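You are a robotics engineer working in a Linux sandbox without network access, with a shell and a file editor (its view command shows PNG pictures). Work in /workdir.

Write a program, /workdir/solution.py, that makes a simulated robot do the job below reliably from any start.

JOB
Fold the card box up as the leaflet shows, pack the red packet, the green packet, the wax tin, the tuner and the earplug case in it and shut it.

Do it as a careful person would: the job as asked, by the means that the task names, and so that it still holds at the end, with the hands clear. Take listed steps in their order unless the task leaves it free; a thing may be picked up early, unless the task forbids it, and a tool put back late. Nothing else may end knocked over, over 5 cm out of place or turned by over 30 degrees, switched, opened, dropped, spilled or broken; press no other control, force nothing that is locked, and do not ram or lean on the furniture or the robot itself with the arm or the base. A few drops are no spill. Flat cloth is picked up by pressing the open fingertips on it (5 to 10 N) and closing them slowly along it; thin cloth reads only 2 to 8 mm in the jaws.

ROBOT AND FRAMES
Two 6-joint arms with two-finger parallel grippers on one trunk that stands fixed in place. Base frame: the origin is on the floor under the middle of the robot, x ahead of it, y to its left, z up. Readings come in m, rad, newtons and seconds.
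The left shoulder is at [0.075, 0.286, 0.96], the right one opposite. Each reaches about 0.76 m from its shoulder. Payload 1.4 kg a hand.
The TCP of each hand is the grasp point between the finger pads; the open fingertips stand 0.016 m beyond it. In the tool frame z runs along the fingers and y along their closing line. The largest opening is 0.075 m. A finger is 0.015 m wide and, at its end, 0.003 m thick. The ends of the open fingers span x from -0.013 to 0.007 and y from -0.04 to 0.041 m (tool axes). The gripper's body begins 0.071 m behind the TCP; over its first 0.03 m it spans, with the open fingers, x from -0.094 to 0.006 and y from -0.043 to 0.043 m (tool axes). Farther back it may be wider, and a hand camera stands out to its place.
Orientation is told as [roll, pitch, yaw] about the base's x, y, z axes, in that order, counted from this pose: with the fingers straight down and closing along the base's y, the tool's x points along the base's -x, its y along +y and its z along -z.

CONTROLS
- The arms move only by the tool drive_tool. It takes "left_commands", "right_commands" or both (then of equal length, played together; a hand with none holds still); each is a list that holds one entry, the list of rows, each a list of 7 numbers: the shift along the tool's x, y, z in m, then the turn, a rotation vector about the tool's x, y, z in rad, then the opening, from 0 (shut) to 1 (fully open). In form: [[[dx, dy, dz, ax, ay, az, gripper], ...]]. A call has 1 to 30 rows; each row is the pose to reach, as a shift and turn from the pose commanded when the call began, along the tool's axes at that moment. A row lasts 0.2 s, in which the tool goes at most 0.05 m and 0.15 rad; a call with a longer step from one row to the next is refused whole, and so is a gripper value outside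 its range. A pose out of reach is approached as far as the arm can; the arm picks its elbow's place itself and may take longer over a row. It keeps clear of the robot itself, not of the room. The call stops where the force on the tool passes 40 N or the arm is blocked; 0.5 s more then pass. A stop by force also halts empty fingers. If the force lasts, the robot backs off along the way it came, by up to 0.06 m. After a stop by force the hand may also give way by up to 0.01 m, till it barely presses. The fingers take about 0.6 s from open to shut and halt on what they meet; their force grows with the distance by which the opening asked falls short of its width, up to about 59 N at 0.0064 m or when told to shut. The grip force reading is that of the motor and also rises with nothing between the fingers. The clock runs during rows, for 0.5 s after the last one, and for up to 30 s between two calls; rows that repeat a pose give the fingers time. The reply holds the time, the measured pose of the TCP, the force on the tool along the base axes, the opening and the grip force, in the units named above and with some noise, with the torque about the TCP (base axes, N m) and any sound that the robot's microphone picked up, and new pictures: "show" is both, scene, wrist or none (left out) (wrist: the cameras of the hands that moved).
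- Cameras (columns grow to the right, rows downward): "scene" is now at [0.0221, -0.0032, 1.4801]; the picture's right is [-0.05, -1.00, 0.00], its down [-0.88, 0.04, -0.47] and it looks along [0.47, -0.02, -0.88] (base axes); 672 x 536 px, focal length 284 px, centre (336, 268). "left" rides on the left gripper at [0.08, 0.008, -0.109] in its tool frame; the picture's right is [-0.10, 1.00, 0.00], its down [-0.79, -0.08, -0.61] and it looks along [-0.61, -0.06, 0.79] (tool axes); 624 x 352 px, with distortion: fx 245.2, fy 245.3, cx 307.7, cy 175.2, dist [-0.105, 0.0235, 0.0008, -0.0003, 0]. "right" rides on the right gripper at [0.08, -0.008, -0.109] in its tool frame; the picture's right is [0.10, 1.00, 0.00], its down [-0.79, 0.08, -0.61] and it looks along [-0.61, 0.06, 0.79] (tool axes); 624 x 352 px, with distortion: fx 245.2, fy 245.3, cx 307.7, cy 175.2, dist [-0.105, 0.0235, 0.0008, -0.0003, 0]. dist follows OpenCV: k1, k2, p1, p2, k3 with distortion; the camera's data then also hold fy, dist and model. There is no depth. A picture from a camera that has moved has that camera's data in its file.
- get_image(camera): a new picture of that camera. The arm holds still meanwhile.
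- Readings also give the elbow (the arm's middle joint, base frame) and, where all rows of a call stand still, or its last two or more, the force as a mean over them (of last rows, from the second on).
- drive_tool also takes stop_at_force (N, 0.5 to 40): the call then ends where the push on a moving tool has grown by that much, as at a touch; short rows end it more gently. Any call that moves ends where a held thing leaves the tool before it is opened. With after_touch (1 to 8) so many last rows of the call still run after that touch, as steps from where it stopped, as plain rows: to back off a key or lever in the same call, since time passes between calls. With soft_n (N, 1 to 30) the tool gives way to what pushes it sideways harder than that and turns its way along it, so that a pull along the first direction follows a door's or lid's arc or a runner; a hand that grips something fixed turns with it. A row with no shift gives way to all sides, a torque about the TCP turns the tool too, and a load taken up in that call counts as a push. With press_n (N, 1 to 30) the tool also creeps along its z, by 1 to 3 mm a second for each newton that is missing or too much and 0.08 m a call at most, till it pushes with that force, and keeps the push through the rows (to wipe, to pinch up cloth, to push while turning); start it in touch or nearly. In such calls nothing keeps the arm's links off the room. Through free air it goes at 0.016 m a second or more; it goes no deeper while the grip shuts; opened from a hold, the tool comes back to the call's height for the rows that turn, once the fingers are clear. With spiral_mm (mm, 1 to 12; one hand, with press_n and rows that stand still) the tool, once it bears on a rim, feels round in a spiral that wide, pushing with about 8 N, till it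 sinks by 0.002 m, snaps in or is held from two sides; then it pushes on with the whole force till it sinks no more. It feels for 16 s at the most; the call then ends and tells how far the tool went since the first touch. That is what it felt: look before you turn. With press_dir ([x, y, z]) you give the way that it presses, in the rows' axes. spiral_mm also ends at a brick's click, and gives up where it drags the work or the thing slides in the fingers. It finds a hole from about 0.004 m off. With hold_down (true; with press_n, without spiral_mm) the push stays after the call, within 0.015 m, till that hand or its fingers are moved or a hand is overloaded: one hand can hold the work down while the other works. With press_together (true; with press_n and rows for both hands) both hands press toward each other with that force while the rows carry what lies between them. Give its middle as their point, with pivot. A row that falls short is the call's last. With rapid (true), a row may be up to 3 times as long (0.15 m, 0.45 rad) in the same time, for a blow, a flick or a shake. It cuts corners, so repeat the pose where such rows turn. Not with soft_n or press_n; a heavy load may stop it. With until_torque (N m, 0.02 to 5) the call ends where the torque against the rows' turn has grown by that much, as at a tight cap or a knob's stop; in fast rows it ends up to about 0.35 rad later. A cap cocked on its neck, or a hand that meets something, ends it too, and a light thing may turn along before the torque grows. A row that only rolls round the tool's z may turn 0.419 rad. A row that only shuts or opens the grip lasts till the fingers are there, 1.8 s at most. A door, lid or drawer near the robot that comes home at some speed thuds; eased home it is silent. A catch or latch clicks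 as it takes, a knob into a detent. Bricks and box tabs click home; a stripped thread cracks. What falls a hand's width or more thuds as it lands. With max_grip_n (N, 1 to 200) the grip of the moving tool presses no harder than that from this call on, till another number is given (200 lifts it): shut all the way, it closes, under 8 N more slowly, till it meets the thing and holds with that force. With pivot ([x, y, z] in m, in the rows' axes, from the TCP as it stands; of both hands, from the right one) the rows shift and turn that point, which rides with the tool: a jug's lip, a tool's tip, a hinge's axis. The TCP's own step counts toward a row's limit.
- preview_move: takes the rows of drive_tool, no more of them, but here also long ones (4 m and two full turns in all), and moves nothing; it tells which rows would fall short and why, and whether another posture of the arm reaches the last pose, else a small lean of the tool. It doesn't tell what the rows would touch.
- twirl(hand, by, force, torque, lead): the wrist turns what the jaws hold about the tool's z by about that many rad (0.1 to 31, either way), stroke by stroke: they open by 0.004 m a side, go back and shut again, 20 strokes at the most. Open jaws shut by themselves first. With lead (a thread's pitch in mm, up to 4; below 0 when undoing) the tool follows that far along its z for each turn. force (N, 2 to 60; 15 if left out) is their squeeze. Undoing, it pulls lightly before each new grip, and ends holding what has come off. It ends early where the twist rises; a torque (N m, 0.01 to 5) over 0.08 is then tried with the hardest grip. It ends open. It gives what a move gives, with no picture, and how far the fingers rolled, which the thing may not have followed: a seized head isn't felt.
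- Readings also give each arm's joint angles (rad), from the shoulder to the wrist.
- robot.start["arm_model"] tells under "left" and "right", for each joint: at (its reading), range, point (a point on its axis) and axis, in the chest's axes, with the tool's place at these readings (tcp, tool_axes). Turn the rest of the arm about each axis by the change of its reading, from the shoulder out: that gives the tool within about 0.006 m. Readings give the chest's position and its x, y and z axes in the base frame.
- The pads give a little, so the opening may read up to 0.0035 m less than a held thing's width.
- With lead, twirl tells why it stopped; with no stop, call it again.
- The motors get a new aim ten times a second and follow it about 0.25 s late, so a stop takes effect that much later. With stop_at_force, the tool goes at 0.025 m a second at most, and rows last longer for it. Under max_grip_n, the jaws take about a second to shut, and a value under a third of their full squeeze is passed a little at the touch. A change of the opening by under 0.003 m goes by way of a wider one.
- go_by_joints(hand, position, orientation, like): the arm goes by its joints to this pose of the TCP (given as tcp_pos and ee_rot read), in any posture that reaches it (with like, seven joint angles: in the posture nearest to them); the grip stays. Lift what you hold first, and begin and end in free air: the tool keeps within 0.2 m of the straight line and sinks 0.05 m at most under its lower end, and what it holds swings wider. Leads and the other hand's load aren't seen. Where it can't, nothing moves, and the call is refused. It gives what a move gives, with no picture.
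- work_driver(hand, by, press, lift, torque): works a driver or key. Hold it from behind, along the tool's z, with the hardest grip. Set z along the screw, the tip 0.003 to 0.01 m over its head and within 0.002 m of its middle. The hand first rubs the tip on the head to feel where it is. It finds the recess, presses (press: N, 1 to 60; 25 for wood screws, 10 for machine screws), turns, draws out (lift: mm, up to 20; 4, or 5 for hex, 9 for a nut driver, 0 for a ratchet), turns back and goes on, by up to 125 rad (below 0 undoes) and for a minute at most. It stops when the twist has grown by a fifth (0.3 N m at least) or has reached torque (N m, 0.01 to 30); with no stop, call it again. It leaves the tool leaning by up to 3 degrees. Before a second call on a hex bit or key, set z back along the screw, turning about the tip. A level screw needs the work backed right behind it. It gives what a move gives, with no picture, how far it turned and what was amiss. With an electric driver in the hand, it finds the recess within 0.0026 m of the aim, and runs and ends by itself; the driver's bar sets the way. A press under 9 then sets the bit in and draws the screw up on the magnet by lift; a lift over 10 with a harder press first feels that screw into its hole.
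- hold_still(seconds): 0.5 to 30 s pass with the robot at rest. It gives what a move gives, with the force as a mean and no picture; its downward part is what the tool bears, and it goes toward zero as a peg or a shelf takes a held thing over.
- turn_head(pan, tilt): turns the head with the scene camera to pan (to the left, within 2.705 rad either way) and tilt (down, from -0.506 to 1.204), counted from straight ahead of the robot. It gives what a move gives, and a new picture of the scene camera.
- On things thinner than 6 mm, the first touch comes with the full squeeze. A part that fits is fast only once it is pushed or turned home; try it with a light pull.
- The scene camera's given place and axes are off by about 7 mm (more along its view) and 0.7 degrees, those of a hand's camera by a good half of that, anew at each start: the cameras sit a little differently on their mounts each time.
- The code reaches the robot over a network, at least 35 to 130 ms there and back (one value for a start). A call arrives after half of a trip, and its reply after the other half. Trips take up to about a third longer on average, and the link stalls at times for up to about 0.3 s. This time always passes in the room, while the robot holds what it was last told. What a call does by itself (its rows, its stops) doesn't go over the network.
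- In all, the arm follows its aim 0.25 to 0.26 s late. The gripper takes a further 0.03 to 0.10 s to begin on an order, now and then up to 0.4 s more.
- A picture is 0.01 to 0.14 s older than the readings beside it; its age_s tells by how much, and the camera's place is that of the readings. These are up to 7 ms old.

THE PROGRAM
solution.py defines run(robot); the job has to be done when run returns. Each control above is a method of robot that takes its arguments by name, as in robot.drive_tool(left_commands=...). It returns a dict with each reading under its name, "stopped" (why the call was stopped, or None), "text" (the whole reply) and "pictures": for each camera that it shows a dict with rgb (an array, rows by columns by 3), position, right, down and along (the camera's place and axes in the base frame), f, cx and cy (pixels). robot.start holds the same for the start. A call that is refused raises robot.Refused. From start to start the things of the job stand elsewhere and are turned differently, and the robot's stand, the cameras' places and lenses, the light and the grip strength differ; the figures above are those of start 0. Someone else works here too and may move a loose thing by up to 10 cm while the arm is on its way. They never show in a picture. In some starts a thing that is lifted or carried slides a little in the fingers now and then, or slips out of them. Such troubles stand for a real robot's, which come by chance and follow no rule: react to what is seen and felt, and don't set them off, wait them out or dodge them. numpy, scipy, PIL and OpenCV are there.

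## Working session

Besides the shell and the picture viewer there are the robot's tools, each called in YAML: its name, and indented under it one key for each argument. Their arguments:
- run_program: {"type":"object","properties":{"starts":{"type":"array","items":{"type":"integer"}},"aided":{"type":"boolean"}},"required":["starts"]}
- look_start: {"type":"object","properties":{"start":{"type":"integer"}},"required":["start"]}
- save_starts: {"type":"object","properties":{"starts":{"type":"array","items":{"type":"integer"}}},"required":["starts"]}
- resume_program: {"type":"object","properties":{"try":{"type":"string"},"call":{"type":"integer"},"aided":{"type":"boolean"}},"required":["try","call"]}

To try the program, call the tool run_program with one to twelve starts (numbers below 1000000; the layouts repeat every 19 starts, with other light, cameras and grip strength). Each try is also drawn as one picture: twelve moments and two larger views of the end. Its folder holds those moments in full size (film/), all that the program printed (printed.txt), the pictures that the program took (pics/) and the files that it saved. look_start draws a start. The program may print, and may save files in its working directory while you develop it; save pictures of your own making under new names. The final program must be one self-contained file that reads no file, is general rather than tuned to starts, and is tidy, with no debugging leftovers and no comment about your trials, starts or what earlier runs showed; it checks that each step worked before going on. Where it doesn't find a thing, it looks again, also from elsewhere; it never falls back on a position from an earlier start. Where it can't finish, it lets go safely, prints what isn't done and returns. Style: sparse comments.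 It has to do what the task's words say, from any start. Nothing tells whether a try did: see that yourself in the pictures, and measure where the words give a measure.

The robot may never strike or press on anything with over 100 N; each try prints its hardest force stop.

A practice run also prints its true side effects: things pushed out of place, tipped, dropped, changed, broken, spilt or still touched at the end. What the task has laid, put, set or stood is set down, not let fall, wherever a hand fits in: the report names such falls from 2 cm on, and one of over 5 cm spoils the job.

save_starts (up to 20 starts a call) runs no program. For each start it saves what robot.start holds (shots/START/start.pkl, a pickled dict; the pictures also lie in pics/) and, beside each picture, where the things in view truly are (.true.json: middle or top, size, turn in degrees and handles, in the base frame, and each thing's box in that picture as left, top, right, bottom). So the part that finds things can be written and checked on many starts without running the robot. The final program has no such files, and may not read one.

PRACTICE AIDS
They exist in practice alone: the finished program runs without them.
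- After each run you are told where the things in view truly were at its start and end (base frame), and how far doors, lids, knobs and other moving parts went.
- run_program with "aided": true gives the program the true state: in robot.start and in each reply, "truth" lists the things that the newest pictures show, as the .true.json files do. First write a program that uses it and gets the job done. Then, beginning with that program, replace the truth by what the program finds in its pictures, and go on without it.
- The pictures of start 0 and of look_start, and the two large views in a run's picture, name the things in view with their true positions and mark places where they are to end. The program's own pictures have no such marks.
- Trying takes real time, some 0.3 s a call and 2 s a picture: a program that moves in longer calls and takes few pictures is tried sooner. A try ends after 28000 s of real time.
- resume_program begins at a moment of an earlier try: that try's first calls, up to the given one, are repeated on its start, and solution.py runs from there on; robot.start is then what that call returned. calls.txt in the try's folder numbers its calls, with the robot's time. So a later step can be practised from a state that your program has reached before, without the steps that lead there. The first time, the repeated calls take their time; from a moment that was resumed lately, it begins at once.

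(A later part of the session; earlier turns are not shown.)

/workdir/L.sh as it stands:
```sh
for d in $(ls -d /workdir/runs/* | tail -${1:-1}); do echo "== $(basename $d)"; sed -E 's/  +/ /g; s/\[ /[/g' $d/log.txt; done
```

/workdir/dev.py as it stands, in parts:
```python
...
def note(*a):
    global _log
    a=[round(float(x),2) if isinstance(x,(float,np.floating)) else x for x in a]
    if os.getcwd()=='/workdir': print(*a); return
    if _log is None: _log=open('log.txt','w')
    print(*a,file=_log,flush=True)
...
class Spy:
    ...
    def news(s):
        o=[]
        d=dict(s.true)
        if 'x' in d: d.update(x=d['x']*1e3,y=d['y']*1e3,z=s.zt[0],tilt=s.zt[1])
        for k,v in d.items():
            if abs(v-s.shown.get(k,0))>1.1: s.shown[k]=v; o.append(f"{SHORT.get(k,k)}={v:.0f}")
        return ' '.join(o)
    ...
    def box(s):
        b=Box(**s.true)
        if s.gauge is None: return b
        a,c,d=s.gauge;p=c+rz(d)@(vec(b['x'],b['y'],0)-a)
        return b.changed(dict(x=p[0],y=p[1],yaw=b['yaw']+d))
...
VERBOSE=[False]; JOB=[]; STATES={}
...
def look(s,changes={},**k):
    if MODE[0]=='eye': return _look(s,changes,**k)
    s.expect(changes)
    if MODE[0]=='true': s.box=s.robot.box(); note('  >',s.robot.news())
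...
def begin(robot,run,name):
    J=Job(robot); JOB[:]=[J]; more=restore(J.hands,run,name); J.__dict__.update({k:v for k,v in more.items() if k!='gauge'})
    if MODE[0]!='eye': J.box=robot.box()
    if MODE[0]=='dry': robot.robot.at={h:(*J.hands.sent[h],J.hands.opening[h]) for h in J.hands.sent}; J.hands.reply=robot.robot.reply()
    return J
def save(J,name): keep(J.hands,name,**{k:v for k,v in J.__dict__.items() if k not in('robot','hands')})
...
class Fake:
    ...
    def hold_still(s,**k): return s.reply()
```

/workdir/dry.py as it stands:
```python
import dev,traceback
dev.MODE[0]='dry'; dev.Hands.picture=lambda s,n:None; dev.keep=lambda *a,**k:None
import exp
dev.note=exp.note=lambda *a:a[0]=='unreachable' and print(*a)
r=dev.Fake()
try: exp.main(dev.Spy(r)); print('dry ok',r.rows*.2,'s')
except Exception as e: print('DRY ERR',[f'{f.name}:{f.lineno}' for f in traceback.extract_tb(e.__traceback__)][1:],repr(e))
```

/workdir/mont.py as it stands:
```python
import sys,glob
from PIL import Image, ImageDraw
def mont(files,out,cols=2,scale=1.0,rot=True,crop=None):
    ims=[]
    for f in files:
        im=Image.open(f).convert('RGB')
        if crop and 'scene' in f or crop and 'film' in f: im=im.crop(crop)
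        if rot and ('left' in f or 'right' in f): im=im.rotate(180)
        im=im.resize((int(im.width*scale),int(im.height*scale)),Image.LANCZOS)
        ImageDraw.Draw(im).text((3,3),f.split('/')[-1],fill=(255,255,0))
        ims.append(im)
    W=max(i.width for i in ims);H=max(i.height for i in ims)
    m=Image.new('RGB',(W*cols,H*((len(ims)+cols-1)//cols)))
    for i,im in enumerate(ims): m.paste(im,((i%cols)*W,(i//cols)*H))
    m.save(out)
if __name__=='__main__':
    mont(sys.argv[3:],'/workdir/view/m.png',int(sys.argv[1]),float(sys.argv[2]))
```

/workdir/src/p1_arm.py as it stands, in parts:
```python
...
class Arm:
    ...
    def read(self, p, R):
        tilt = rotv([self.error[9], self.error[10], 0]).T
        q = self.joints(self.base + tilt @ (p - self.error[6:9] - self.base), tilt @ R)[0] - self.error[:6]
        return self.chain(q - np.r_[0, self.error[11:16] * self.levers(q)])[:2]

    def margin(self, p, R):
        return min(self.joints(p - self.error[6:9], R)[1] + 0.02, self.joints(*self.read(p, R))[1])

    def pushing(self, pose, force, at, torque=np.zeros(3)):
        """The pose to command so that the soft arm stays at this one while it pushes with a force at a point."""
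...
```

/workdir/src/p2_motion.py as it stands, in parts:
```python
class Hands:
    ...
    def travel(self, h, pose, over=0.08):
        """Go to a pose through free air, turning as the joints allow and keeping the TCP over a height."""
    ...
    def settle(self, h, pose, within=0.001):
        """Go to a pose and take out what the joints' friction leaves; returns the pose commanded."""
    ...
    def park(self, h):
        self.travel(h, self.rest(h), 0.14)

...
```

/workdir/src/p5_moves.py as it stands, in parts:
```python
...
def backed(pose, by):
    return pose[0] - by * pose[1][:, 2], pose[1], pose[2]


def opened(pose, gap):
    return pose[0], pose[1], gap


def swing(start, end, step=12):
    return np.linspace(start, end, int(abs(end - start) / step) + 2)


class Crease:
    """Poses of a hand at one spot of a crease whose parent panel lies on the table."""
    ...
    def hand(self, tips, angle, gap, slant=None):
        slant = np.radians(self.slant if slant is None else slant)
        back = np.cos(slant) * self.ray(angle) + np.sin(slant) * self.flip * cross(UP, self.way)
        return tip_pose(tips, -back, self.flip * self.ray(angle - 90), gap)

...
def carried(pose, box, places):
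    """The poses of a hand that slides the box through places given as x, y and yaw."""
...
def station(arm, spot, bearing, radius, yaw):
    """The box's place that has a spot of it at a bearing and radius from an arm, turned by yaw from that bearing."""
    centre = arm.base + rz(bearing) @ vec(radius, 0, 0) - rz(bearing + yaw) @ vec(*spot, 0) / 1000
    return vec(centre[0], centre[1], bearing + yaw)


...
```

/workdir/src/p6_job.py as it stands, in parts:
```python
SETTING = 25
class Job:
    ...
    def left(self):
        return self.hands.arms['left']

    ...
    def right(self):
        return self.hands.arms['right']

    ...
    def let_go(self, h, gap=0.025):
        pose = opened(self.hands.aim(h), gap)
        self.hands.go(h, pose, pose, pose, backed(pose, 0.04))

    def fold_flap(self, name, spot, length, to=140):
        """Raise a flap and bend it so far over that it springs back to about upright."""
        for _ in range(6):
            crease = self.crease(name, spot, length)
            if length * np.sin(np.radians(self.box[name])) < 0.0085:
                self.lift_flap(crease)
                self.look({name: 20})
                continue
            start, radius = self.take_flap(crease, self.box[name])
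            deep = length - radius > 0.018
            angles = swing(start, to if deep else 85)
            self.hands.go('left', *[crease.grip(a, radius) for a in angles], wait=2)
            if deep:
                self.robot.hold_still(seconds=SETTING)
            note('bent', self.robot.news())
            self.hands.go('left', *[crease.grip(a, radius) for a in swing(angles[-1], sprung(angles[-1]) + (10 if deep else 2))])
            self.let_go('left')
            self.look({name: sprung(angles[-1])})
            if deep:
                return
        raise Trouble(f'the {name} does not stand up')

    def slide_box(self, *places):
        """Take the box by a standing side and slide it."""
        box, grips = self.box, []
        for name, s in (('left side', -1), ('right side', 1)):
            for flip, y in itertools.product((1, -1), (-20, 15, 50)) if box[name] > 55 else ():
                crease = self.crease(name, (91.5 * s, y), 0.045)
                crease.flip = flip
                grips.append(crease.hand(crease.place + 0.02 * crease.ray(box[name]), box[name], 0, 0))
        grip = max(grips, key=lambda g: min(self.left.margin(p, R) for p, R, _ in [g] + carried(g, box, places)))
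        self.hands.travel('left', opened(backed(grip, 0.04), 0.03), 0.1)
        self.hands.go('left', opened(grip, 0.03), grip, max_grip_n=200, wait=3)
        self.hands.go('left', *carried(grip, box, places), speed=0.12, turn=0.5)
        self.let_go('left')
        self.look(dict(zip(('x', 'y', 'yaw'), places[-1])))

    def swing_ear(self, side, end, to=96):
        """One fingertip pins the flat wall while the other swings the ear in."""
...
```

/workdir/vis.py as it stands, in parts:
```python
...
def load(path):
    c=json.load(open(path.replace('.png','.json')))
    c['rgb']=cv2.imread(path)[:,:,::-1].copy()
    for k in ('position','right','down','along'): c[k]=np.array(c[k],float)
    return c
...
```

resume_program:
  try: "065_start6"
  call: 176
  aided: true

```text
start 6: the program ran to its end; ended at 654 s after 62 calls; force stops 1, the hardest at 40 N; side effects: none; picture: runs/066_start6/film.png
truly, at the start (base frame, m): card box middle [0.347, 0.179, 0.721], turned -74.0 degrees; red packet middle [0.553, -0.138, 0.734], turned -120.0 degrees; card box inside top [0.349, 0.179, 0.723], turned -74.0 degrees; green packet middle [0.509, -0.216, 0.734], turned -120.0 degrees; wax tin middle [0.494, -0.102, 0.734], turned -120.0 degrees; tuner middle [0.449, -0.18, 0.734], turned -120.0 degrees; earplug case middle [0.412, -0.108, 0.734], turned -120.0 degrees; card box right side middle [0.379, 0.069, 0.721], turned to 0.0 degrees (shut 90.0, open 0.0); card box back wall middle [0.438, 0.205, 0.721], turned to -0.0 degrees (shut 90.0, open 0.0); card box right back ear middle [0.469, 0.095, 0.721], turned to 0.0 degrees (shut 90.0, open 0.0); card box front wall middle [0.257, 0.152, 0.721], turned to -0.0 degrees (shut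 90.0, open 0.0); card box right front ear middle [0.286, 0.042, 0.721], turned to -0.0 degrees (shut 90.0, open 0.0); card box wall top middle [0.232, 0.145, 0.721], turned to -0.0 degrees (shut 90.0, open 0.0); card box left side middle [0.316, 0.288, 0.721], turned to 0.0 degrees (shut 90.0, open 0.0); card box inner wall middle [0.207, 0.138, 0.721], turned to 0.0 degrees (shut 90.0, open 0.0); card box lid middle [0.523, 0.229, 0.721], turned to 0.0 degrees (shut 90.0, open 0.0)
truly, at the end (base frame, m): card box middle [0.411, 0.083, 0.722], turned 11.0 degrees; red packet middle [0.553, -0.138, 0.734], turned -120.0 degrees; card box inside top [0.411, 0.084, 0.723], turned 11.0 degrees; green packet middle [0.509, -0.216, 0.734], turned -120.0 degrees; wax tin middle [0.494, -0.102, 0.734], turned -120.0 degrees; tuner middle [0.449, -0.18, 0.734], turned -120.0 degrees; earplug case middle [0.412, -0.108, 0.734], turned -120.0 degrees; card box lid flap middle [0.361, 0.342, 0.732], turned to 35.6 degrees (shut 90.0, open 0.0); card box lid middle [0.376, 0.263, 0.722], turned to 0.0 degrees (shut 90.0, open 0.0); card box left lid wing middle [0.274, 0.246, 0.722], turned to 0.4 degrees (shut 90.0, open 0.0); card box right lid wing middle [0.478, 0.285, 0.722], turned to 0.3 degrees (shut 90.0, open 0.0); card box back wall middle [0.393, 0.175, 0.722], turned to -0.0 degrees (shut 90.0, open 0.0); card box left back ear middle [0.329, 0.147, 0.744], turned to 65.3 degrees (shut 90.0, open 0.0); card box right back ear middle [0.465, 0.157, 0.744], turned to 102.1 degrees (shut 90.0, open 0.0); card box left side middle [0.321, 0.065, 0.744], turned to 88.7 degrees (shut 90.0, open 0.0); card box right side middle [0.502, 0.1, 0.744], turned to 88.7 degrees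 (shut 90.0, open 0.0)
truly, parts that move: card box right side turns from 90 (shut) to 0 (open) degrees: 0 at the start, 0 to 92 on the way, 88.7 at the end; card box back wall turns from 90 (shut) to 0 (open) degrees: -0 at the start, -1.6 to 0.8 on the way, -0 at the end; card box right back ear turns from 90 (shut) to 0 (open) degrees: 0 at the start, -0.8 to 170.6 on the way, 102.1 at the end; card box front wall turns from 90 (shut) to 0 (open) degrees: -0 at the start, -0 to 94.1 on the way, 89.4 at the end; card box right front ear turns from 90 (shut) to 0 (open) degrees: -0 at the start, -0 to 115.5 on the way, 89.6 at the end; card box wall top turns from 90 (shut) to 0 (open) degrees: -0 at the start, -0 to 97.9 on the way, 81.2 at the end; card box left side turns from 90 (shut) to 0 (open) degrees: 0 at the start, 0 to 92 on the way, 88.7 at the end; card box inner wall turns from 90 (shut) to 0 (open) degrees: 0 at the start, 0 to 109.8 on the way, 97.8 at the end
```

```bash
cd /workdir && sh L.sh
```

```text
== 066_start6
 > x=311 y=152 yaw=-66 rs=91 front=89 rfe=90 top=81 ls=89 inner=98 lfe=90
swung rs=89 rbe=171
 > y=149 rbe=103
12 l(-41.2,94.5,9.9) e(0,0,0) F(0,2,2) g57.0/0 x=301 y=146 yaw=-63 lbe=98 stopped in row 23 (left hand): the force on the tool passed its limit at 40 N (the reading
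swung lbe=93
 > x=298 lbe=66
KEEP ears 14
 > x=408 y=96 yaw=10
lift 43.75 19.0 flap=13
 > 
took 0 3.73 0.2 y=94
bent 
 > 
took 0 4.16 0.0 y=91
bent 
 > 
took 0 4.48 0.1 y=89
bent 
 > 
took 0 4.59 0.0 x=410 y=86
bent 
 > 
took 0 4.59 1.8 y=84 flap=24
bent x=413 y=80 flap=72
 > x=411 y=83 flap=36
ERR ['main:7', 'fold_flap:75'] Trouble('the flap does not stand up')
```

```bash
cd /workdir && python3 - <<'EOF'
import pickle
for run,n in (('066_start6',12),('060_start6',49)):
    h=pickle.load(open(f'runs/{run}/hist.pkl','rb'))
    for k,t,r in h:
        if k in(n-1,n): print(k,[l for l in r['text'].split('\n') if not l.startswith(('right','chest','head'))])
EOF
```

```text
11 ['t: 517.8', 'left_tcp_pos: [0.3821, 0.2526, 0.7521]', 'left_ee_rot: [0.092, -0.054, 0.447]', 'left_wrist_force: [-1.8, -0.2, 0.6]', 'left_wrist_torque: [-0.02, 0.09, 0.02]', 'left_finger_gap: 0.0751', 'left_gripper_force: 0.0', 'left_joint angles: [0.127, 0.66, 0.0, 1.916, 0.571, 1.677, 0.576]', 'left_elbow: [0.2381, 0.2775, 1.1698]', "left joints allow a turn about the tool's z of: [2.793, -1.396]"]
12 ['t: 522.9', 'left_tcp_pos: [0.3674, 0.2226, 0.7454]', 'left_ee_rot: [0.107, 0.019, 1.531]', 'left_wrist_force: [1.6, 0.3, 1.7]', 'left_wrist_torque: [-0.01, 0.06, -0.01]', 'left_finger_gap: 0.057', 'left_gripper_force: 0.1', 'left_joint angles: [0.094, 0.616, 0.0, 2.059, 0.571, 1.546, 1.623]', 'left_elbow: [0.2331, 0.2809, 1.1755]', "left joints allow a turn about the tool's z of: [3.84, -0.349]", 'stops so far: 1, the hardest at 40 N', 'stopped in row 23 (left hand): the force on the tool passed its limit at 40 N (the readings are from after the stop); the commanded pose is now the measured one']
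48 ['t: 406.7', 'left_tcp_pos: [0.4644, 0.4456, 0.7991]', 'left_ee_rot: [0.108, -0.023, 1.52]', 'left_wrist_force: [-6.2, -3.2, 0.2]', 'left_wrist_torque: [-0.04, -0.11, 0.02]', 'left_finger_gap: 0.0318', 'left_gripper_force: 0.0', 'left_joint angles: [-0.41, 0.922, 0.0, 1.215, 1.093, 1.639, 1.114]', 'left_elbow: [0.2703, 0.3913, 1.1205]', "left joints allow a turn about the tool's z of: [3.316, -0.873]"]
49 ['t: 407.7', 'left_tcp_pos: [0.4615, 0.4459, 0.7778]', 'left_ee_rot: [0.107, -0.018, 1.52]', 'left_wrist_force: [0.5, 0.4, 0.3]', 'left_wrist_torque: [0.04, 0.04, -0.01]', 'left_finger_gap: 0.0026', 'left_gripper_force: 3.8', 'left_joint angles: [-0.415, 0.946, 0.0, 1.258, 1.025, 1.635, 1.108]', 'left_elbow: [0.274, 0.3957, 1.1151]', "left joints allow a turn about the tool's z of: [3.316, -0.873]", 'stops so far: 1, the hardest at 40 N', 'stopped in row 2 (left hand): the force on the tool passed its limit at 40 N (the readings are from after the stop); the commanded pose is now the measured one']
```

```bash
cd /workdir && sed -i 's/< 0.0085:/< 0.0135:/; s/for _ in range(6):/for _ in range(8):/' src/p6_job.py && cat > exp.py <<'EOF'
from dev import *
def main(robot):
    J=begin(robot,'065_start6','rolled');H=J.hands
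    H.park('right');J.slide_box((.31,.17,-68))
    J.swing_ear(1,1,116);J.swing_ear(-1,1,116); save(J,'ears')
    J.slide_box(station(J.left,(-20,249.5),12,.29,0))
    J.fold_flap('flap',(-20,249.5),.0375,120); save(J,'tuck')
    J.slide_box(station(J.left,(86.5,195),2,.3,90))
    J.fold_flap('right wing',(86.5,195),.038,150); save(J,'rw')
    J.slide_box(station(J.left,(-86.5,195),-20,.32,90))
    J.fold_flap('left wing',(-86.5,195),.038,150); save(J,'lw')
EOF
python3 dry.py
```

```text
DRY ERR ['main:7', 'fold_flap:75'] Trouble('the flap does not stand up')
```

resume_program:
  try: "065_start6"
  call: 176
  aided: true

```text
start 6: the program ran to its end; ended at 855 s after 126 calls; force stops 0; side effects: none; picture: runs/067_start6/film.png
truly, at the start (base frame, m): card box middle [0.347, 0.179, 0.721], turned -74.0 degrees; red packet middle [0.553, -0.138, 0.734], turned -120.0 degrees; card box inside top [0.349, 0.179, 0.723], turned -74.0 degrees; green packet middle [0.509, -0.216, 0.734], turned -120.0 degrees; wax tin middle [0.494, -0.102, 0.734], turned -120.0 degrees; tuner middle [0.449, -0.18, 0.734], turned -120.0 degrees; earplug case middle [0.412, -0.108, 0.734], turned -120.0 degrees; card box right side middle [0.379, 0.069, 0.721], turned to 0.0 degrees (shut 90.0, open 0.0); card box back wall middle [0.438, 0.205, 0.721], turned to -0.0 degrees (shut 90.0, open 0.0); card box right back ear middle [0.469, 0.095, 0.721], turned to 0.0 degrees (shut 90.0, open 0.0); card box front wall middle [0.257, 0.152, 0.721], turned to -0.0 degrees (shut 90.0, open 0.0); card box right front ear middle [0.286, 0.042, 0.721], turned to -0.0 degrees (shut 90.0, open 0.0); card box wall top middle [0.232, 0.145, 0.721], turned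 to -0.0 degrees (shut 90.0, open 0.0); card box left side middle [0.316, 0.288, 0.721], turned to 0.0 degrees (shut 90.0, open 0.0); card box inner wall middle [0.207, 0.138, 0.721], turned to 0.0 degrees (shut 90.0, open 0.0); card box lid middle [0.523, 0.229, 0.721], turned to 0.0 degrees (shut 90.0, open 0.0)
truly, at the end (base frame, m): card box middle [0.576, 0.188, 0.722], turned 74.0 degrees; red packet middle [0.553, -0.138, 0.734], turned -120.0 degrees; card box inside top [0.574, 0.189, 0.723], turned 74.0 degrees; green packet middle [0.509, -0.216, 0.734], turned -120.0 degrees; wax tin middle [0.494, -0.102, 0.734], turned -120.0 degrees; tuner middle [0.449, -0.18, 0.734], turned -120.0 degrees; earplug case middle [0.412, -0.108, 0.734], turned -120.0 degrees; card box left lid wing middle [0.373, 0.155, 0.738], turned to 90.6 degrees (shut 90.0, open 0.0); card box lid middle [0.399, 0.238, 0.722], turned to 0.1 degrees (shut 90.0, open 0.0); card box lid flap middle [0.329, 0.258, 0.739], turned to 69.2 degrees (shut 90.0, open 0.0); card box left back ear middle [0.485, 0.144, 0.744], turned to 73.1 degrees (shut 90.0, open 0.0); card box back wall middle [0.485, 0.214, 0.722], turned to -0.0 degrees (shut 90.0, open 0.0); card box right lid wing middle [0.42, 0.323, 0.738], turned to 87.7 degrees (shut 90.0, open 0.0); card box left side middle [0.551, 0.1, 0.744], turned to 90.2 degrees (shut 90.0, open 0.0); card box right back ear middle [0.529, 0.271, 0.745], turned to 92.3 degrees (shut 90.0, open 0.0); card box right side middle [0.601, 0.277, 0.744], turned to 88.7 degrees (shut 90.0, open 0.0)
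truly, parts that move: card box right side turns from 90 (shut) to 0 (open) degrees: 0 at the start, 0 to 90.8 on the way, 88.7 at the end; card box back wall turns from 90 (shut) to 0 (open) degrees: -0 at the start, -0.3 to 1.5 on the way, -0 at the end; card box right back ear turns from 90 (shut) to 0 (open) degrees: 0 at the start, -0.7 to 155.3 on the way, 92.3 at the end; card box front wall turns from 90 (shut) to 0 (open) degrees: -0 at the start, -0 to 89.4 on the way, 89.4 at the end; card box right front ear turns from 90 (shut) to 0 (open) degrees: -0 at the start, -0 to -0 on the way, -0 at the end; card box wall top turns from 90 (shut) to 0 (open) degrees: -0 at the start, -0 to 81.5 on the way, 81.5 at the end; card box left side turns from 90 (shut) to 0 (open) degrees: 0 at the start, 0 to 90.3 on the way, 90.2 at the end; card box inner wall turns from 90 (shut) to 0 (open) degrees: 0 at the start, 0 to 98 on the way, 97.5 at the end
```

```bash
cd /workdir && sh L.sh
```

```text
== 067_start6
 > x=312 y=152 yaw=-66 rs=91 front=89 rfe=90 top=81 ls=89 inner=98 lfe=90
swung rs=89 rbe=155
 > y=150 rbe=93
swung yaw=-64 lbe=126
 > x=310 lbe=74
KEEP ears 14
 > x=415 y=108 yaw=12
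30 l(-22.4,263.2,16.8) e(0,0,0) F(2,-2,0) g20.5/0 flap=18 stopped in row 4 (left hand): the held thing left the tool; the commanded pose is now the 
lift 55.0 19.7 lid=-1 flap=6
 > y=103 flap=13
lift 55.0 31.8 lid=-0 flap=67
 > flap=31
took 0 21.42 2.0 x=417 y=101 flap=34
bent x=424 y=98 flap=118
 > flap=70
KEEP tuck 52
 > x=563 y=215 yaw=93
67 l(99.2,196.5,18.6) e(0,0,0) F(-1,-1,-0) g22.2/0 rw=20 stopped in row 4 (left hand): the held thing left the tool; the commanded pose is now the 
lift 55.0 22.2 
 > y=213
lift 55.0 30.5 y=215 rw=75
 > rw=35
took 0 24.0 1.9 y=212 rw=34
bent x=567 y=215 yaw=95 rw=148
 > x=565 y=213 rw=88
KEEP rw 90
 > x=580 y=191 yaw=73
lift 43.75 22.3 lw=17
 > 
lift 55.0 31.2 lw=73
 > lw=35
took 5 24.0 2.1 y=194 lw=36
bent x=576 y=189 lw=151
 > lw=91
KEEP lw 126
```

```bash
cd /workdir && sed -i 's/self.look({name: 20})/self.look({name: self.box[name] + 18})/' src/p6_job.py && cat > src/p7_lid.py <<'EOF'

    def lid_push(self, back, lid, push, radius=0.115):
        """The left fingertips on the outside of the lid."""
        crease, total = self.crease('back', (-10, 71.5), 0), back + lid
        tip = crease.place + 0.045 * crease.ray(back) + radius * crease.ray(total) + 0.003 * crease.ray(total - 90)
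        return self.left.pushing(crease.hand(tip, np.clip(total - 100, 40, 70), 0, 10), push * crease.ray(total + 90), tip)

    def raise_back(self):
        """Lift the lid by its flap, then push it on until the back wall stands."""
        hands, flap = self.hands, self.box['flap']
        floor = Crease(self.right, self.box, 'front', (10, 0), 0)
        floor.flip = 1
        pin = floor.hand(floor.place + 0.003 * UP, 47, 0, 0)
        hands.travel('right', backed(pin, 0.08), 0.1)
        hands.go('right', pin, self.right.pushing(pin, -9 * UP, floor.place), speed=0.08)
        crease = self.crease('back', (-20, 71.5), 0)

        def grip(back, gap=0.0):
            return crease.hand(crease.place + 0.178 * crease.ray(back) + 0.016 * crease.ray(back + flap), back + flap, gap, 0)
        hands.travel('left', backed(grip(0, 0.03), 0.04), 0.1)
        hands.go('left', grip(0, 0.03), grip(0), max_grip_n=200, wait=3)
        hands.go('left', *map(grip, swing(0, 64)), wait=2)
        note('up', self.robot.news())
        self.robot.hold_still(seconds=SETTING)
        hands.go('left', *map(grip, swing(64, 38)))
        self.let_go('left')
        self.look({'back': 35})
        start = self.box['back'] + self.box['lid']
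        hands.go('left', self.lid_push(start + 5, 0, 0, 0.19), self.lid_push(start - 8, 0, 0, 0.16), self.lid_push(start - 8, 0, 0))
        hands.go('left', *[self.lid_push(a, 0, 1.2) for a in swing(start, 92)], self.lid_push(92, 10, 1.5), wait=2)
        note('up', self.robot.news())
        self.robot.hold_still(seconds=SETTING)
        hands.go('left', *[self.lid_push(a, 0, 0) for a in swing(92, 48)], speed=0.1)
        hands.go('right', pin, backed(pin, 0.09))
        self.look({'back': 55})

    def shut(self):
        """The right hand holds the front wall and guides the flap in while the left folds the lid down."""
        hands, start = self.hands, self.box['back'] + self.box['lid']
        wall = Crease(self.right, self.box, 'front', (10, -68), 0)
        wall.flip = 1
        hook = wall.hand(wall.place + 0.041 * UP - 0.002 * wall.way, 60, 0.012, 0)
        hands.travel('right', opened(backed(hook, 0.04), 0.035), 0.1)
        hook = opened(hands.settle('right', opened(hook, 0.035)), 0.012)
        hands.go('right', hook, max_grip_n=8, wait=3)
        VERBOSE[0] = True
        hands.go('left', *[self.lid_push(a, 0, 1) for a in swing(start, 90)], speed=0.1)
        for a, b in ((0, 20), (20, 40), (40, 55), (55, 68), (68, 80)):
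            hands.go('left', *[self.lid_push(90, c, 2) for c in swing(a, b)], speed=0.06)
        hands.go('right', opened(backed(hook, 0.05), 0.014), speed=0.05)
        hands.go('left', self.lid_push(90, 90, 6), speed=0.06, wait=3)
        self.robot.hold_still(seconds=SETTING)
        hands.go('left', self.lid_push(90, 90, 0), self.lid_push(90, 60, 0), speed=0.06)
        hands.go('left', hands.aim('left'), wait=25)
EOF
cat > exp.py <<'EOF'
from dev import *
def main(robot):
    J=begin(robot,'067_start6','lw');H=J.hands
    J.slide_box((.4,.15,10));J.slide_box((.31,.17,-68));J.swing_ear(-1,1,127)
    J.slide_box((.33,.14,-5)); save(J,'R2')
    J.raise_back(); save(J,'open')
    J.shut(); save(J,'shut')
EOF
python3 dry.py
```

```text
Traceback (most recent call last):
  File "/workdir/dry.py", line 1, in <module>
    import dev,traceback
  File "/workdir/dev.py", line 12, in <module>
    for f in sorted(glob.glob('/workdir/src/p*.py')): exec(compile(open(f).read(),f,'exec'))
                                                           ~~~~~~~^^^^^^^^^^^^^^^^^^^^^^^^^
  File "/workdir/src/p7_lid.py", line 2
    def lid_push(self, back, lid, push, radius=0.115):
IndentationError: unexpected indent
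```

```bash
cd /workdir && cat src/p7_lid.py >> src/p6_job.py && rm src/p7_lid.py && python3 dry.py
```

```text
unreachable (1, 4, array([333.7,  57.6, 804.6]), array([  50. ,   27.6,  126. ,   -4.8,   70.1, -119.2]))
DRY ERR ['main:7', 'shut:202', 'travel:97', 'go:81', 'move:49'] Trouble('the right hand cannot reach')
```

```bash
cd /workdir && sed -i '/        wall.flip = 1/d; /        floor.flip = 1/d' src/p6_job.py && python3 dry.py
```

```text
NEAR 0.023 17 6 ['raise_back:172']
NEAR 0.013 17 19 ['raise_back:173']
NEAR 0.017 8 2 ['shut:206']
dry ok 75.60000000000001 s
```

resume_program:
  try: "067_start6"
  call: 302
  aided: true

```text
start 6: the program ran to its end; ended at 1064 s after 45 calls; force stops 0; side effects: none; picture: runs/068_start6/film.png
truly, at the start (base frame, m): card box middle [0.347, 0.179, 0.721], turned -74.0 degrees; red packet middle [0.553, -0.138, 0.734], turned -120.0 degrees; card box inside top [0.349, 0.179, 0.723], turned -74.0 degrees; green packet middle [0.509, -0.216, 0.734], turned -120.0 degrees; wax tin middle [0.494, -0.102, 0.734], turned -120.0 degrees; tuner middle [0.449, -0.18, 0.734], turned -120.0 degrees; earplug case middle [0.412, -0.108, 0.734], turned -120.0 degrees; card box right side middle [0.379, 0.069, 0.721], turned to 0.0 degrees (shut 90.0, open 0.0); card box back wall middle [0.438, 0.205, 0.721], turned to -0.0 degrees (shut 90.0, open 0.0); card box right back ear middle [0.469, 0.095, 0.721], turned to 0.0 degrees (shut 90.0, open 0.0); card box front wall middle [0.257, 0.152, 0.721], turned to -0.0 degrees (shut 90.0, open 0.0); card box right front ear middle [0.286, 0.042, 0.721], turned to -0.0 degrees (shut 90.0, open 0.0); card box wall top middle [0.232, 0.145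, 0.721], turned to -0.0 degrees (shut 90.0, open 0.0); card box left side middle [0.316, 0.288, 0.721], turned to 0.0 degrees (shut 90.0, open 0.0); card box inner wall middle [0.207, 0.138, 0.721], turned to 0.0 degrees (shut 90.0, open 0.0); card box lid middle [0.523, 0.229, 0.721], turned to 0.0 degrees (shut 90.0, open 0.0)
truly, at the end (base frame, m): card box middle [0.33, 0.096, 0.721], turned -2.0 degrees; red packet middle [0.553, -0.138, 0.734], turned -120.0 degrees; card box inside top [0.33, 0.098, 0.723], turned -2.0 degrees; green packet middle [0.509, -0.216, 0.734], turned -120.0 degrees; wax tin middle [0.494, -0.102, 0.734], turned -120.0 degrees; tuner middle [0.449, -0.18, 0.734], turned -120.0 degrees; earplug case middle [0.412, -0.108, 0.734], turned -120.0 degrees; card box wall top middle [0.327, 0.028, 0.767], turned to 82.3 degrees (shut 90.0, open 0.0); card box front wall middle [0.327, 0.024, 0.744], turned to 89.4 degrees (shut 90.0, open 0.0); card box inner wall middle [0.327, 0.032, 0.745], turned to 96.7 degrees (shut 90.0, open 0.0); card box left side middle [0.238, 0.1, 0.744], turned to 88.8 degrees (shut 90.0, open 0.0); card box left back ear middle [0.265, 0.161, 0.744], turned to 103.2 degrees (shut 90.0, open 0.0); card box right side middle [0.422, 0.093, 0.744], turned to 88.7 degrees (shut 90.0, open 0.0); card box right back ear middle [0.4, 0.167, 0.744], turned to 78.0 degrees (shut 90.0, open 0.0); card box back wall middle [0.333, 0.19, 0.723], turned to 4.3 degrees (shut 90.0, open 0.0); card box lid middle [0.336, 0.269, 0.76], turned to 27.3 degrees (shut 90.0, open 0.0)
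truly, parts that move: card box right side turns from 90 (shut) to 0 (open) degrees: 0 at the start, 0 to 91.7 on the way, 88.7 at the end; card box back wall turns from 90 (shut) to 0 (open) degrees: -0 at the start, -0.5 to 18.7 on the way, 4.3 at the end; card box right back ear turns from 90 (shut) to 0 (open) degrees: 0 at the start, -0.7 to 155.3 on the way, 78 at the end; card box front wall turns from 90 (shut) to 0 (open) degrees: -0 at the start, -0 to 89.4 on the way, 89.4 at the end; card box right front ear turns from 90 (shut) to 0 (open) degrees: -0 at the start, -0 to -0 on the way, -0 at the end; card box wall top turns from 90 (shut) to 0 (open) degrees: -0 at the start, -0 to 82.3 on the way, 82.3 at the end; card box left side turns from 90 (shut) to 0 (open) degrees: 0 at the start, 0 to 90.4 on the way, 88.8 at the end; card box inner wall turns from 90 (shut) to 0 (open) degrees: 0 at the start, 0 to 98 on the way, 96.7 at the end
```

```bash
cd /workdir && sh L.sh
```

```text
== 068_start6
 > x=415 y=120 yaw=8 rs=89 rbe=92 front=89 rfe=90 top=82 ls=89 inner=97 lbe=69 lfe=90 lw=90 flap=69 rw=88
 > x=316 y=143 yaw=-64 rs=92 rbe=82
swung lbe=172
 > x=314 lbe=104
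 > x=339 y=120 yaw=-6 rbe=75
KEEP R2 17
up y=117 yaw=-3 rs=88 back=19 rbe=77 lid=52 flap=58 z=2 tilt=2
 > x=341 back=6 lid=26 flap=62 z=0 tilt=0
up x=335 y=112 yaw=1 back=4 rbe=78 lid=33 flap=70 z=2
 > x=333 y=107 yaw=-2 z=-0
KEEP open 30
35 l(-10.2,71.0,158.4) e(0,1,-5) F(2,2,0) g0.0/38 y=109 lid=26
36 l(-10.5,29.7,154.3) e(1,0,-2) F(1,2,-0) g0.0/38 
37 l(-8.1,-3.7,135.8) e(4,-0,1) F(-2,1,2) g0.0/38 
38 l(-10.9,-22.2,110.1) e(1,1,-2) F(-3,2,1) g0.0/38 
39 l(-9.3,-37.2,88.4) e(3,-2,-1) F(-1,1,-2) g0.0/38 
40 l(-9.1,-42.8,65.5) e(4,-2,-0) F(-3,2,1) g0.0/38 
41 r(11.1,-79.0,82.2) e(-1,-0,-3) F(-0,2,-1) g14.0/0 x=330 y=96
42 l(-13.4,-23.5,37.2) e(5,-3,0) F(-1,0,1) g0.0/38 
44 l(-4.9,-17.7,102.5) e(2,-2,-4) F(4,-2,-2) g0.0/38 
45 l(-5.5,-17.4,102.6) e(2,-2,-4) F(1,-0,0) g0.0/39 
KEEP shut 45
```

```bash
cd /workdir && python3 - <<'EOF'
s=open('src/p6_job.py').read()
s=s.replace("""        grip = max(grips, key=lambda g: min(self.left.margin(p, R) for p, R, _ in [g] + carried(g, box, places)))""",
"""        grip = max(grips, key=lambda g: min(0.15, *(self.left.margin(p, R) for p, R, _ in [g] + carried(g, box, places))))""")
s=s.replace("""        for name, s in (('left side', -1), ('right side', 1)):
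            for flip, y in itertools.product((1, -1), (-20, 15, 50)) if box[name] > 55 else ():
""","""        for y, (name, s), flip in itertools.product((0, 25, 50), (('left side', -1), ('right side', 1)), (1, -1)):
            if box[name] > 55:
""")
open('src/p6_job.py','w').write(s)
EOF
cat > exp.py <<'EOF'
from dev import *
def main(robot):
    J=begin(robot,'067_start6','lw');H=J.hands
    J.slide_box((.4,.15,10));J.slide_box((.31,.17,-68));J.swing_ear(-1,1,123)
    if J.box['right back ear']<88: J.swing_ear(1,1,118)
    J.slide_box((.33,.15,-5)); save(J,'R2')
    J.raise_back(); save(J,'open')
    J.shut(); save(J,'shut')
EOF
python3 dry.py
```

```text
NEAR -0.005 17 19 ['raise_back:172']
NEAR 0.001 17 19 ['raise_back:173']
NEAR 0.017 8 2 ['shut:206']
dry ok 75.60000000000001 s
```

resume_program:
  try: "067_start6"
  call: 302
  aided: true

```text
start 6: the program ran to its end; ended at 939 s after 20 calls; force stops 0; side effects: none; picture: runs/069_start6/film.png
truly, at the start (base frame, m): card box middle [0.347, 0.179, 0.721], turned -74.0 degrees; red packet middle [0.553, -0.138, 0.734], turned -120.0 degrees; card box inside top [0.349, 0.179, 0.723], turned -74.0 degrees; green packet middle [0.509, -0.216, 0.734], turned -120.0 degrees; wax tin middle [0.494, -0.102, 0.734], turned -120.0 degrees; tuner middle [0.449, -0.18, 0.734], turned -120.0 degrees; earplug case middle [0.412, -0.108, 0.734], turned -120.0 degrees; card box right side middle [0.379, 0.069, 0.721], turned to 0.0 degrees (shut 90.0, open 0.0); card box back wall middle [0.438, 0.205, 0.721], turned to -0.0 degrees (shut 90.0, open 0.0); card box right back ear middle [0.469, 0.095, 0.721], turned to 0.0 degrees (shut 90.0, open 0.0); card box front wall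 middle [0.257, 0.152, 0.721], turned to -0.0 degrees (shut 90.0, open 0.0); card box right front ear middle [0.286, 0.042, 0.721], turned to -0.0 degrees (shut 90.0, open 0.0); card box wall top middle [0.232, 0.145, 0.721], turned to -0.0 degrees (shut 90.0, open 0.0); card box left side middle [0.316, 0.288, 0.721], turned to 0.0 degrees (shut 90.0, open 0.0); card box inner wall middle [0.207, 0.138, 0.721], turned to 0.0 degrees (shut 90.0, open 0.0); card box lid middle [0.523, 0.229, 0.721], turned to 0.0 degrees (shut 90.0, open 0.0)
truly, at the end (base frame, m): card box middle [0.336, 0.128, 0.722], turned -5.0 degrees; red packet middle [0.553, -0.138, 0.734], turned -120.0 degrees; card box inside top [0.337, 0.13, 0.723], turned -5.0 degrees; green packet middle [0.509, -0.216, 0.734], turned -120.0 degrees; wax tin middle [0.494, -0.102, 0.734], turned -120.0 degrees; tuner middle [0.449, -0.18, 0.734], turned -120.0 degrees; earplug case middle [0.412, -0.108, 0.734], turned -120.0 degrees; card box wall top middle [0.331, 0.06, 0.767], turned to 81.7 degrees (shut 90.0, open 0.0); card box inner wall middle [0.331, 0.064, 0.745], turned to 97.3 degrees (shut 90.0, open 0.0); card box front wall middle [0.33, 0.057, 0.744], turned to 89.4 degrees (shut 90.0, open 0.0); card box right side middle [0.427, 0.12, 0.744], turned to 91.7 degrees (shut 90.0, open 0.0); card box right front ear middle [0.393, 0.055, 0.743], turned to 89.6 degrees (shut 90.0, open 0.0); card box right back ear middle [0.407, 0.19, 0.743], turned to 92.3 degrees (shut 90.0, open 0.0); card box left side middle [0.245, 0.136, 0.744], turned to 88.7 degrees (shut 90.0, open 0.0); card box back wall middle [0.344, 0.222, 0.722], turned to -0.0 degrees (shut 90.0, open 0.0); card box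 left back ear middle [0.275, 0.197, 0.745], turned to 100.9 degrees (shut 90.0, open 0.0)
truly, parts that move: card box right side turns from 90 (shut) to 0 (open) degrees: 0 at the start, 0 to 91.7 on the way, 91.7 at the end; card box back wall turns from 90 (shut) to 0 (open) degrees: -0 at the start, -0.6 to 5.9 on the way, -0 at the end; card box right back ear turns from 90 (shut) to 0 (open) degrees: 0 at the start, 0 to 92.3 on the way, 92.3 at the end; card box front wall turns from 90 (shut) to 0 (open) degrees: -0 at the start, -0 to 89.4 on the way, 89.4 at the end; card box right front ear turns from 90 (shut) to 0 (open) degrees: -0 at the start, -0 to 89.6 on the way, 89.6 at the end; card box wall top turns from 90 (shut) to 0 (open) degrees: -0 at the start, -0 to 81.7 on the way, 81.7 at the end; card box left side turns from 90 (shut) to 0 (open) degrees: 0 at the start, 0 to 90.3 on the way, 88.7 at the end; card box inner wall turns from 90 (shut) to 0 (open) degrees: 0 at the start, 0 to 97.5 on the way, 97.3 at the end
```

```bash
cd /workdir && sh L.sh
```

```text
== 069_start6
 > x=413 y=118 yaw=5 rs=89 rbe=92 front=89 rfe=90 top=82 ls=90 inner=97 lbe=68 lfe=90 lw=90 flap=69 rw=88
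 > x=316 y=148 yaw=-65 rs=91
swung ls=89 lbe=168
 > x=314 lbe=101
 > x=336 y=128 yaw=-5
KEEP R2 18
20 r(18.2,-32.7,54.7) e(0,0,0) F(-3,-8,6) g0.0/7 right hand out of reach, approached as far as the arm can: row 3 (row 3: the arm would mee
ERR ['main:7', 'raise_back:173', 'go:81', 'move:51', 'drive:45', 'drive:77'] Trouble('a move fell short')
```

```bash
cd /workdir && python3 - <<'EOF'
s=open('src/p6_job.py').read()
a="""        hands.travel('right', backed(pin, 0.08), 0.1)
        hands.go('right', pin, self.right.pushing(pin, -9 * UP, floor.place), speed=0.08)
"""
s=s.replace(a,"")
b="        hands.travel('left', backed(grip(0, 0.03), 0.04), 0.1)\n"
s=s.replace(b,b+a)
open('src/p6_job.py','w').write(s)
EOF
cat > exp.py <<'EOF'
from dev import *
def main(robot):
    J=begin(robot,'069_start6','R2');H=J.hands
    J.raise_back(); save(J,'open')
    J.shut(); save(J,'shut')
EOF
python3 dry.py
```

```text
NEAR 0.017 8 2 ['shut:206']
dry ok 40.2 s
```

resume_program:
  try: "069_start6"
  call: 320
  aided: true

```text
start 6: the program ran to its end; ended at 1070 s after 32 calls; force stops 1, the hardest at 44 N; side effects: kit box lid is still touched; picture: runs/070_start6/film.png
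truly, at the start (base frame, m): card box middle [0.347, 0.179, 0.721], turned -74.0 degrees; red packet middle [0.553, -0.138, 0.734], turned -120.0 degrees; card box inside top [0.349, 0.179, 0.723], turned -74.0 degrees; green packet middle [0.509, -0.216, 0.734], turned -120.0 degrees; wax tin middle [0.494, -0.102, 0.734], turned -120.0 degrees; tuner middle [0.449, -0.18, 0.734], turned -120.0 degrees; earplug case middle [0.412, -0.108, 0.734], turned -120.0 degrees; card box right side middle [0.379, 0.069, 0.721], turned to 0.0 degrees (shut 90.0, open 0.0); card box back wall middle [0.438, 0.205, 0.721], turned to -0.0 degrees (shut 90.0, open 0.0); card box right back ear middle [0.469, 0.095, 0.721], turned to 0.0 degrees (shut 90.0, open 0.0); card box front wall middle [0.257, 0.152, 0.721], turned to -0.0 degrees (shut 90.0, open 0.0); card box right front ear middle [0.286, 0.042, 0.721], turned to -0.0 degrees (shut 90.0, open 0.0); card box wall top middle [0.232, 0.145, 0.721], turned to -0.0 degrees (shut 90.0, open 0.0); card box left side middle [0.316, 0.288, 0.721], turned to 0.0 degrees (shut 90.0, open 0.0); card box inner wall middle [0.207, 0.138, 0.721], turned to 0.0 degrees (shut 90.0, open 0.0); card box lid middle [0.523, 0.229, 0.721], turned to 0.0 degrees (shut 90.0, open 0.0)
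truly, at the end (base frame, m): card box middle [0.333, 0.069, 0.721], turned -2.0 degrees; red packet middle [0.554, -0.141, 0.734], turned -118.0 degrees; card box inside top [0.333, 0.071, 0.723], turned -2.0 degrees; green packet middle [0.512, -0.219, 0.734], turned -118.0 degrees; wax tin middle [0.493, -0.106, 0.734], turned -118.0 degrees; tuner middle [0.45, -0.185, 0.734], turned -118.0 degrees; earplug case middle [0.412, -0.113, 0.734], turned -118.0 degrees; card box wall top middle [0.331, 0.0, 0.767], turned to 89.0 degrees (shut 90.0, open 0.0); card box lid middle [0.334, 0.096, 0.809], turned to 58.0 degrees (shut 90.0, open 0.0); card box front wall middle [0.331, -0.003, 0.744], turned to 89.3 degrees (shut 90.0, open 0.0); card box inner wall middle [0.331, 0.004, 0.745], turned to 90.1 degrees (shut 90.0, open 0.0); card box right front ear middle [0.394, -0.001, 0.744], turned to 89.6 degrees (shut 90.0, open 0.0); card box lid flap middle [0.332, 0.028, 0.846], turned to 57.8 degrees (shut 90.0, open 0.0); card box left lid wing middle [0.246, 0.086, 0.798], turned to 89.2 degrees (shut 90.0, open 0.0); card box back wall middle [0.335, 0.144, 0.744], turned to 81.8 degrees (shut 90.0, open 0.0); card box right lid wing middle [0.421, 0.08, 0.798], turned to 87.9 degrees (shut 90.0, open 0.0)
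truly, parts that move: card box right side turns from 90 (shut) to 0 (open) degrees: 0 at the start, 0 to 91.7 on the way, 89.5 at the end; card box back wall turns from 90 (shut) to 0 (open) degrees: -0 at the start, -0.6 to 90.7 on the way, 81.8 at the end; card box right back ear turns from 90 (shut) to 0 (open) degrees: 0 at the start, 0 to 92.3 on the way, 92.2 at the end; card box front wall turns from 90 (shut) to 0 (open) degrees: -0 at the start, -0 to 89.3 on the way, 89.3 at the end; card box right front ear turns from 90 (shut) to 0 (open) degrees: -0 at the start, -0 to 89.6 on the way, 89.6 at the end; card box wall top turns from 90 (shut) to 0 (open) degrees: -0 at the start, -0 to 89 on the way, 89 at the end; card box left side turns from 90 (shut) to 0 (open) degrees: 0 at the start, 0 to 90.3 on the way, 89.1 at the end; card box inner wall turns from 90 (shut) to 0 (open) degrees: 0 at the start, 0 to 97.5 on the way, 90.1 at the end
```

```bash
cd /workdir && sh L.sh
```

```text
== 070_start6
up x=334 y=125 yaw=-2 rs=91 back=53 rbe=92 front=89 rfe=90 top=82 ls=89 inner=97 lid=13 lbe=101 lfe=90 lw=90 flap=66 rw=88
 > x=336 back=24 lid=3 flap=69
up back=91 lid=12
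 > x=333 y=117 back=46 lid=0
KEEP open 13
20 r(10.3,-67.8,41.9) e(0,0,0) F(2,3,0) g12.9/2 y=119 top=89 inner=90 stopped in row 3 (right hand): the held thing left the tool; the commanded pose is now the
22 l(-7.8,70.9,161.4) e(2,2,-1) F(1,2,-0) g0.0/36 lid=5 z=2
23 l(-7.4,31.9,157.7) e(2,3,1) F(-0,2,1) g0.0/35 x=331 lid=18 tilt=2
24 l(-8.6,-2.9,138.1) e(2,1,3) F(0,2,2) g0.0/35 lid=38 z=4
25 l(-9.0,-22.9,115.0) e(2,1,3) F(-1,2,2) g0.0/35 back=91 lid=54
26 l(-9.0,-19.2,102.4) e(5,9,13) F(-2,12,14) g0.0/35 x=333 y=112 lid=67 flap=51 z=-0 tilt=0
27 l(-10.4,-19.0,96.8) e(5,13,31) F(-6,16,29) g0.0/35 y=110 flap=50
28 r(9.8,-64.7,51.2) e(5,-19,-33) F(4,-3,-13) g12.8/0 x=336 y=71 yaw=-4 flap=52 z=4 tilt=3
29 l(-10.6,-9.9,106.4) e(0,0,0) F(1,2,3) g0.0/0 x=333 y=68 yaw=-2 back=84 lid=63 flap=58 z=-0 tilt=0 stopped in row 4 (left hand): the force on the tool passed its limit at 44 N (the readings
31 l(-9.9,20.0,101.0) e(2,-2,-6) F(2,-1,0) g0.0/0 back=82 lid=58 lbe=89
32 l(-9.9,20.3,100.9) e(2,-1,-6) F(2,-0,0) g0.0/0 
KEEP shut 32
```

```bash
cd /workdir; ls runs/070_start6/film; python3 mont.py 2 0.8 $(ls runs/070_start6/film/*.png | sed -n '7,8p')
```

```text
00_853s.png
01_853s.png
02_913s.png
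03_913s.png
04_913s.png
05_975s.png
06_975s.png
07_1027s.png
08_1027s.png
09_1027s.png
10_1070s.png
11_1070s.png
```

View /workdir/view/m.png

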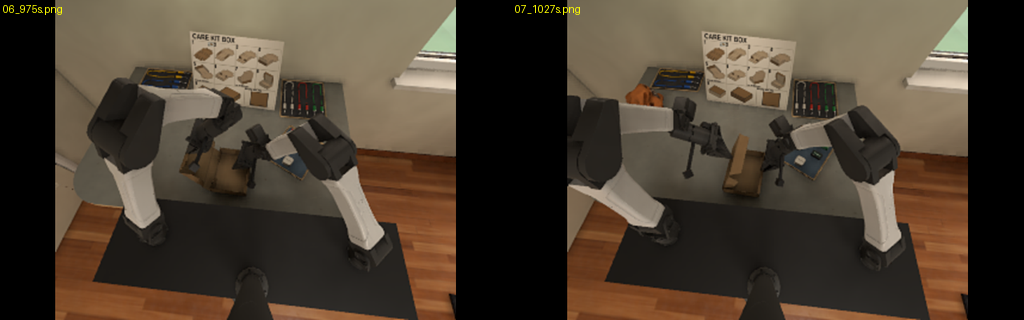

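```bash
cd /workdir && cat > exp.py <<'EOF'
from dev import *
def main(robot):
    J=begin(robot,'069_start6','R2');H=J.hands
    J.slide_box(station(J.left,(-25,249.5),12,.29,0))
    J.fold_flap('flap',(-25,249.5),.0375,150)
    J.slide_box((.33,.16,-5)); save(J,'R2')
    J.raise_back(); save(J,'open')
    J.shut(); save(J,'shut')
EOF
sed -i 's/swing(0, 64))/swing(0, 56))/; s/swing(64, 38)/swing(56, 30)/' src/p6_job.py; python3 dry.py
```

```text
NEAR 0.018 8 2 ['shut:206']
dry ok 64.2 s
```

resume_program:
  try: "069_start6"
  call: 320
  aided: true

```text
start 6: the program ran to its end; ended at 1127 s after 44 calls; force stops 0; side effects: kit box flap is still touched; picture: runs/071_start6/film.png
truly, at the start (base frame, m): card box middle [0.347, 0.179, 0.721], turned -74.0 degrees; red packet middle [0.553, -0.138, 0.734], turned -120.0 degrees; card box inside top [0.349, 0.179, 0.723], turned -74.0 degrees; green packet middle [0.509, -0.216, 0.734], turned -120.0 degrees; wax tin middle [0.494, -0.102, 0.734], turned -120.0 degrees; tuner middle [0.449, -0.18, 0.734], turned -120.0 degrees; earplug case middle [0.412, -0.108, 0.734], turned -120.0 degrees; card box right side middle [0.379, 0.069, 0.721], turned to 0.0 degrees (shut 90.0, open 0.0); card box back wall middle [0.438, 0.205, 0.721], turned to -0.0 degrees (shut 90.0, open 0.0); card box right back ear middle [0.469, 0.095, 0.721], turned to 0.0 degrees (shut 90.0, open 0.0); card box front wall middle [0.257, 0.152, 0.721], turned to -0.0 degrees (shut 90.0, open 0.0); card box right front ear middle [0.286, 0.042, 0.721], turned to -0.0 degrees (shut 90.0, open 0.0); card box wall top middle [0.232, 0.145, 0.721], turned to -0.0 degrees (shut 90.0, open 0.0); card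 box left side middle [0.316, 0.288, 0.721], turned to 0.0 degrees (shut 90.0, open 0.0); card box inner wall middle [0.207, 0.138, 0.721], turned to 0.0 degrees (shut 90.0, open 0.0); card box lid middle [0.523, 0.229, 0.721], turned to 0.0 degrees (shut 90.0, open 0.0)
truly, at the end (base frame, m): card box middle [0.338, 0.117, 0.721], turned 2.0 degrees; red packet middle [0.553, -0.138, 0.734], turned -120.0 degrees; card box inside top [0.338, 0.119, 0.723], turned 2.0 degrees; green packet middle [0.509, -0.216, 0.734], turned -120.0 degrees; wax tin middle [0.494, -0.102, 0.734], turned -120.0 degrees; tuner middle [0.449, -0.18, 0.734], turned -120.0 degrees; earplug case middle [0.412, -0.108, 0.734], turned -120.0 degrees; card box lid flap middle [0.341, 0.043, 0.794], turned to 0.8 degrees (shut 90.0, open 0.0); card box wall top middle [0.341, 0.049, 0.767], turned to 86.3 degrees (shut 90.0, open 0.0); card box lid middle [0.338, 0.126, 0.779], turned to 83.3 degrees (shut 90.0, open 0.0); card box front wall middle [0.341, 0.045, 0.744], turned to 89.3 degrees (shut 90.0, open 0.0); card box inner wall middle [0.34, 0.053, 0.745], turned to 92.8 degrees (shut 90.0, open 0.0); card box right front ear middle [0.404, 0.051, 0.744], turned to 89.6 degrees (shut 90.0, open 0.0); card box left lid wing middle [0.251, 0.117, 0.762], turned to 89.6 degrees (shut 90.0, open 0.0); card box left side middle [0.246, 0.114, 0.744], turned to 89.0 degrees (shut 90.0, open 0.0); card box back wall middle [0.335, 0.19, 0.744], turned to 86.2 degrees (shut 90.0, open 0.0)
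truly, parts that move: card box right side turns from 90 (shut) to 0 (open) degrees: 0 at the start, 0 to 91.7 on the way, 89 at the end; card box back wall turns from 90 (shut) to 0 (open) degrees: -0 at the start, -0 to 90.8 on the way, 86.2 at the end; card box right back ear turns from 90 (shut) to 0 (open) degrees: 0 at the start, 0 to 95.8 on the way, 92.7 at the end; card box front wall turns from 90 (shut) to 0 (open) degrees: -0 at the start, -0 to 89.4 on the way, 89.3 at the end; card box right front ear turns from 90 (shut) to 0 (open) degrees: -0 at the start, -0 to 89.6 on the way, 89.6 at the end; card box wall top turns from 90 (shut) to 0 (open) degrees: -0 at the start, -0 to 86.3 on the way, 86.3 at the end; card box left side turns from 90 (shut) to 0 (open) degrees: 0 at the start, 0 to 89 on the way, 89 at the end; card box inner wall turns from 90 (shut) to 0 (open) degrees: 0 at the start, 0 to 97.3 on the way, 92.8 at the end
```

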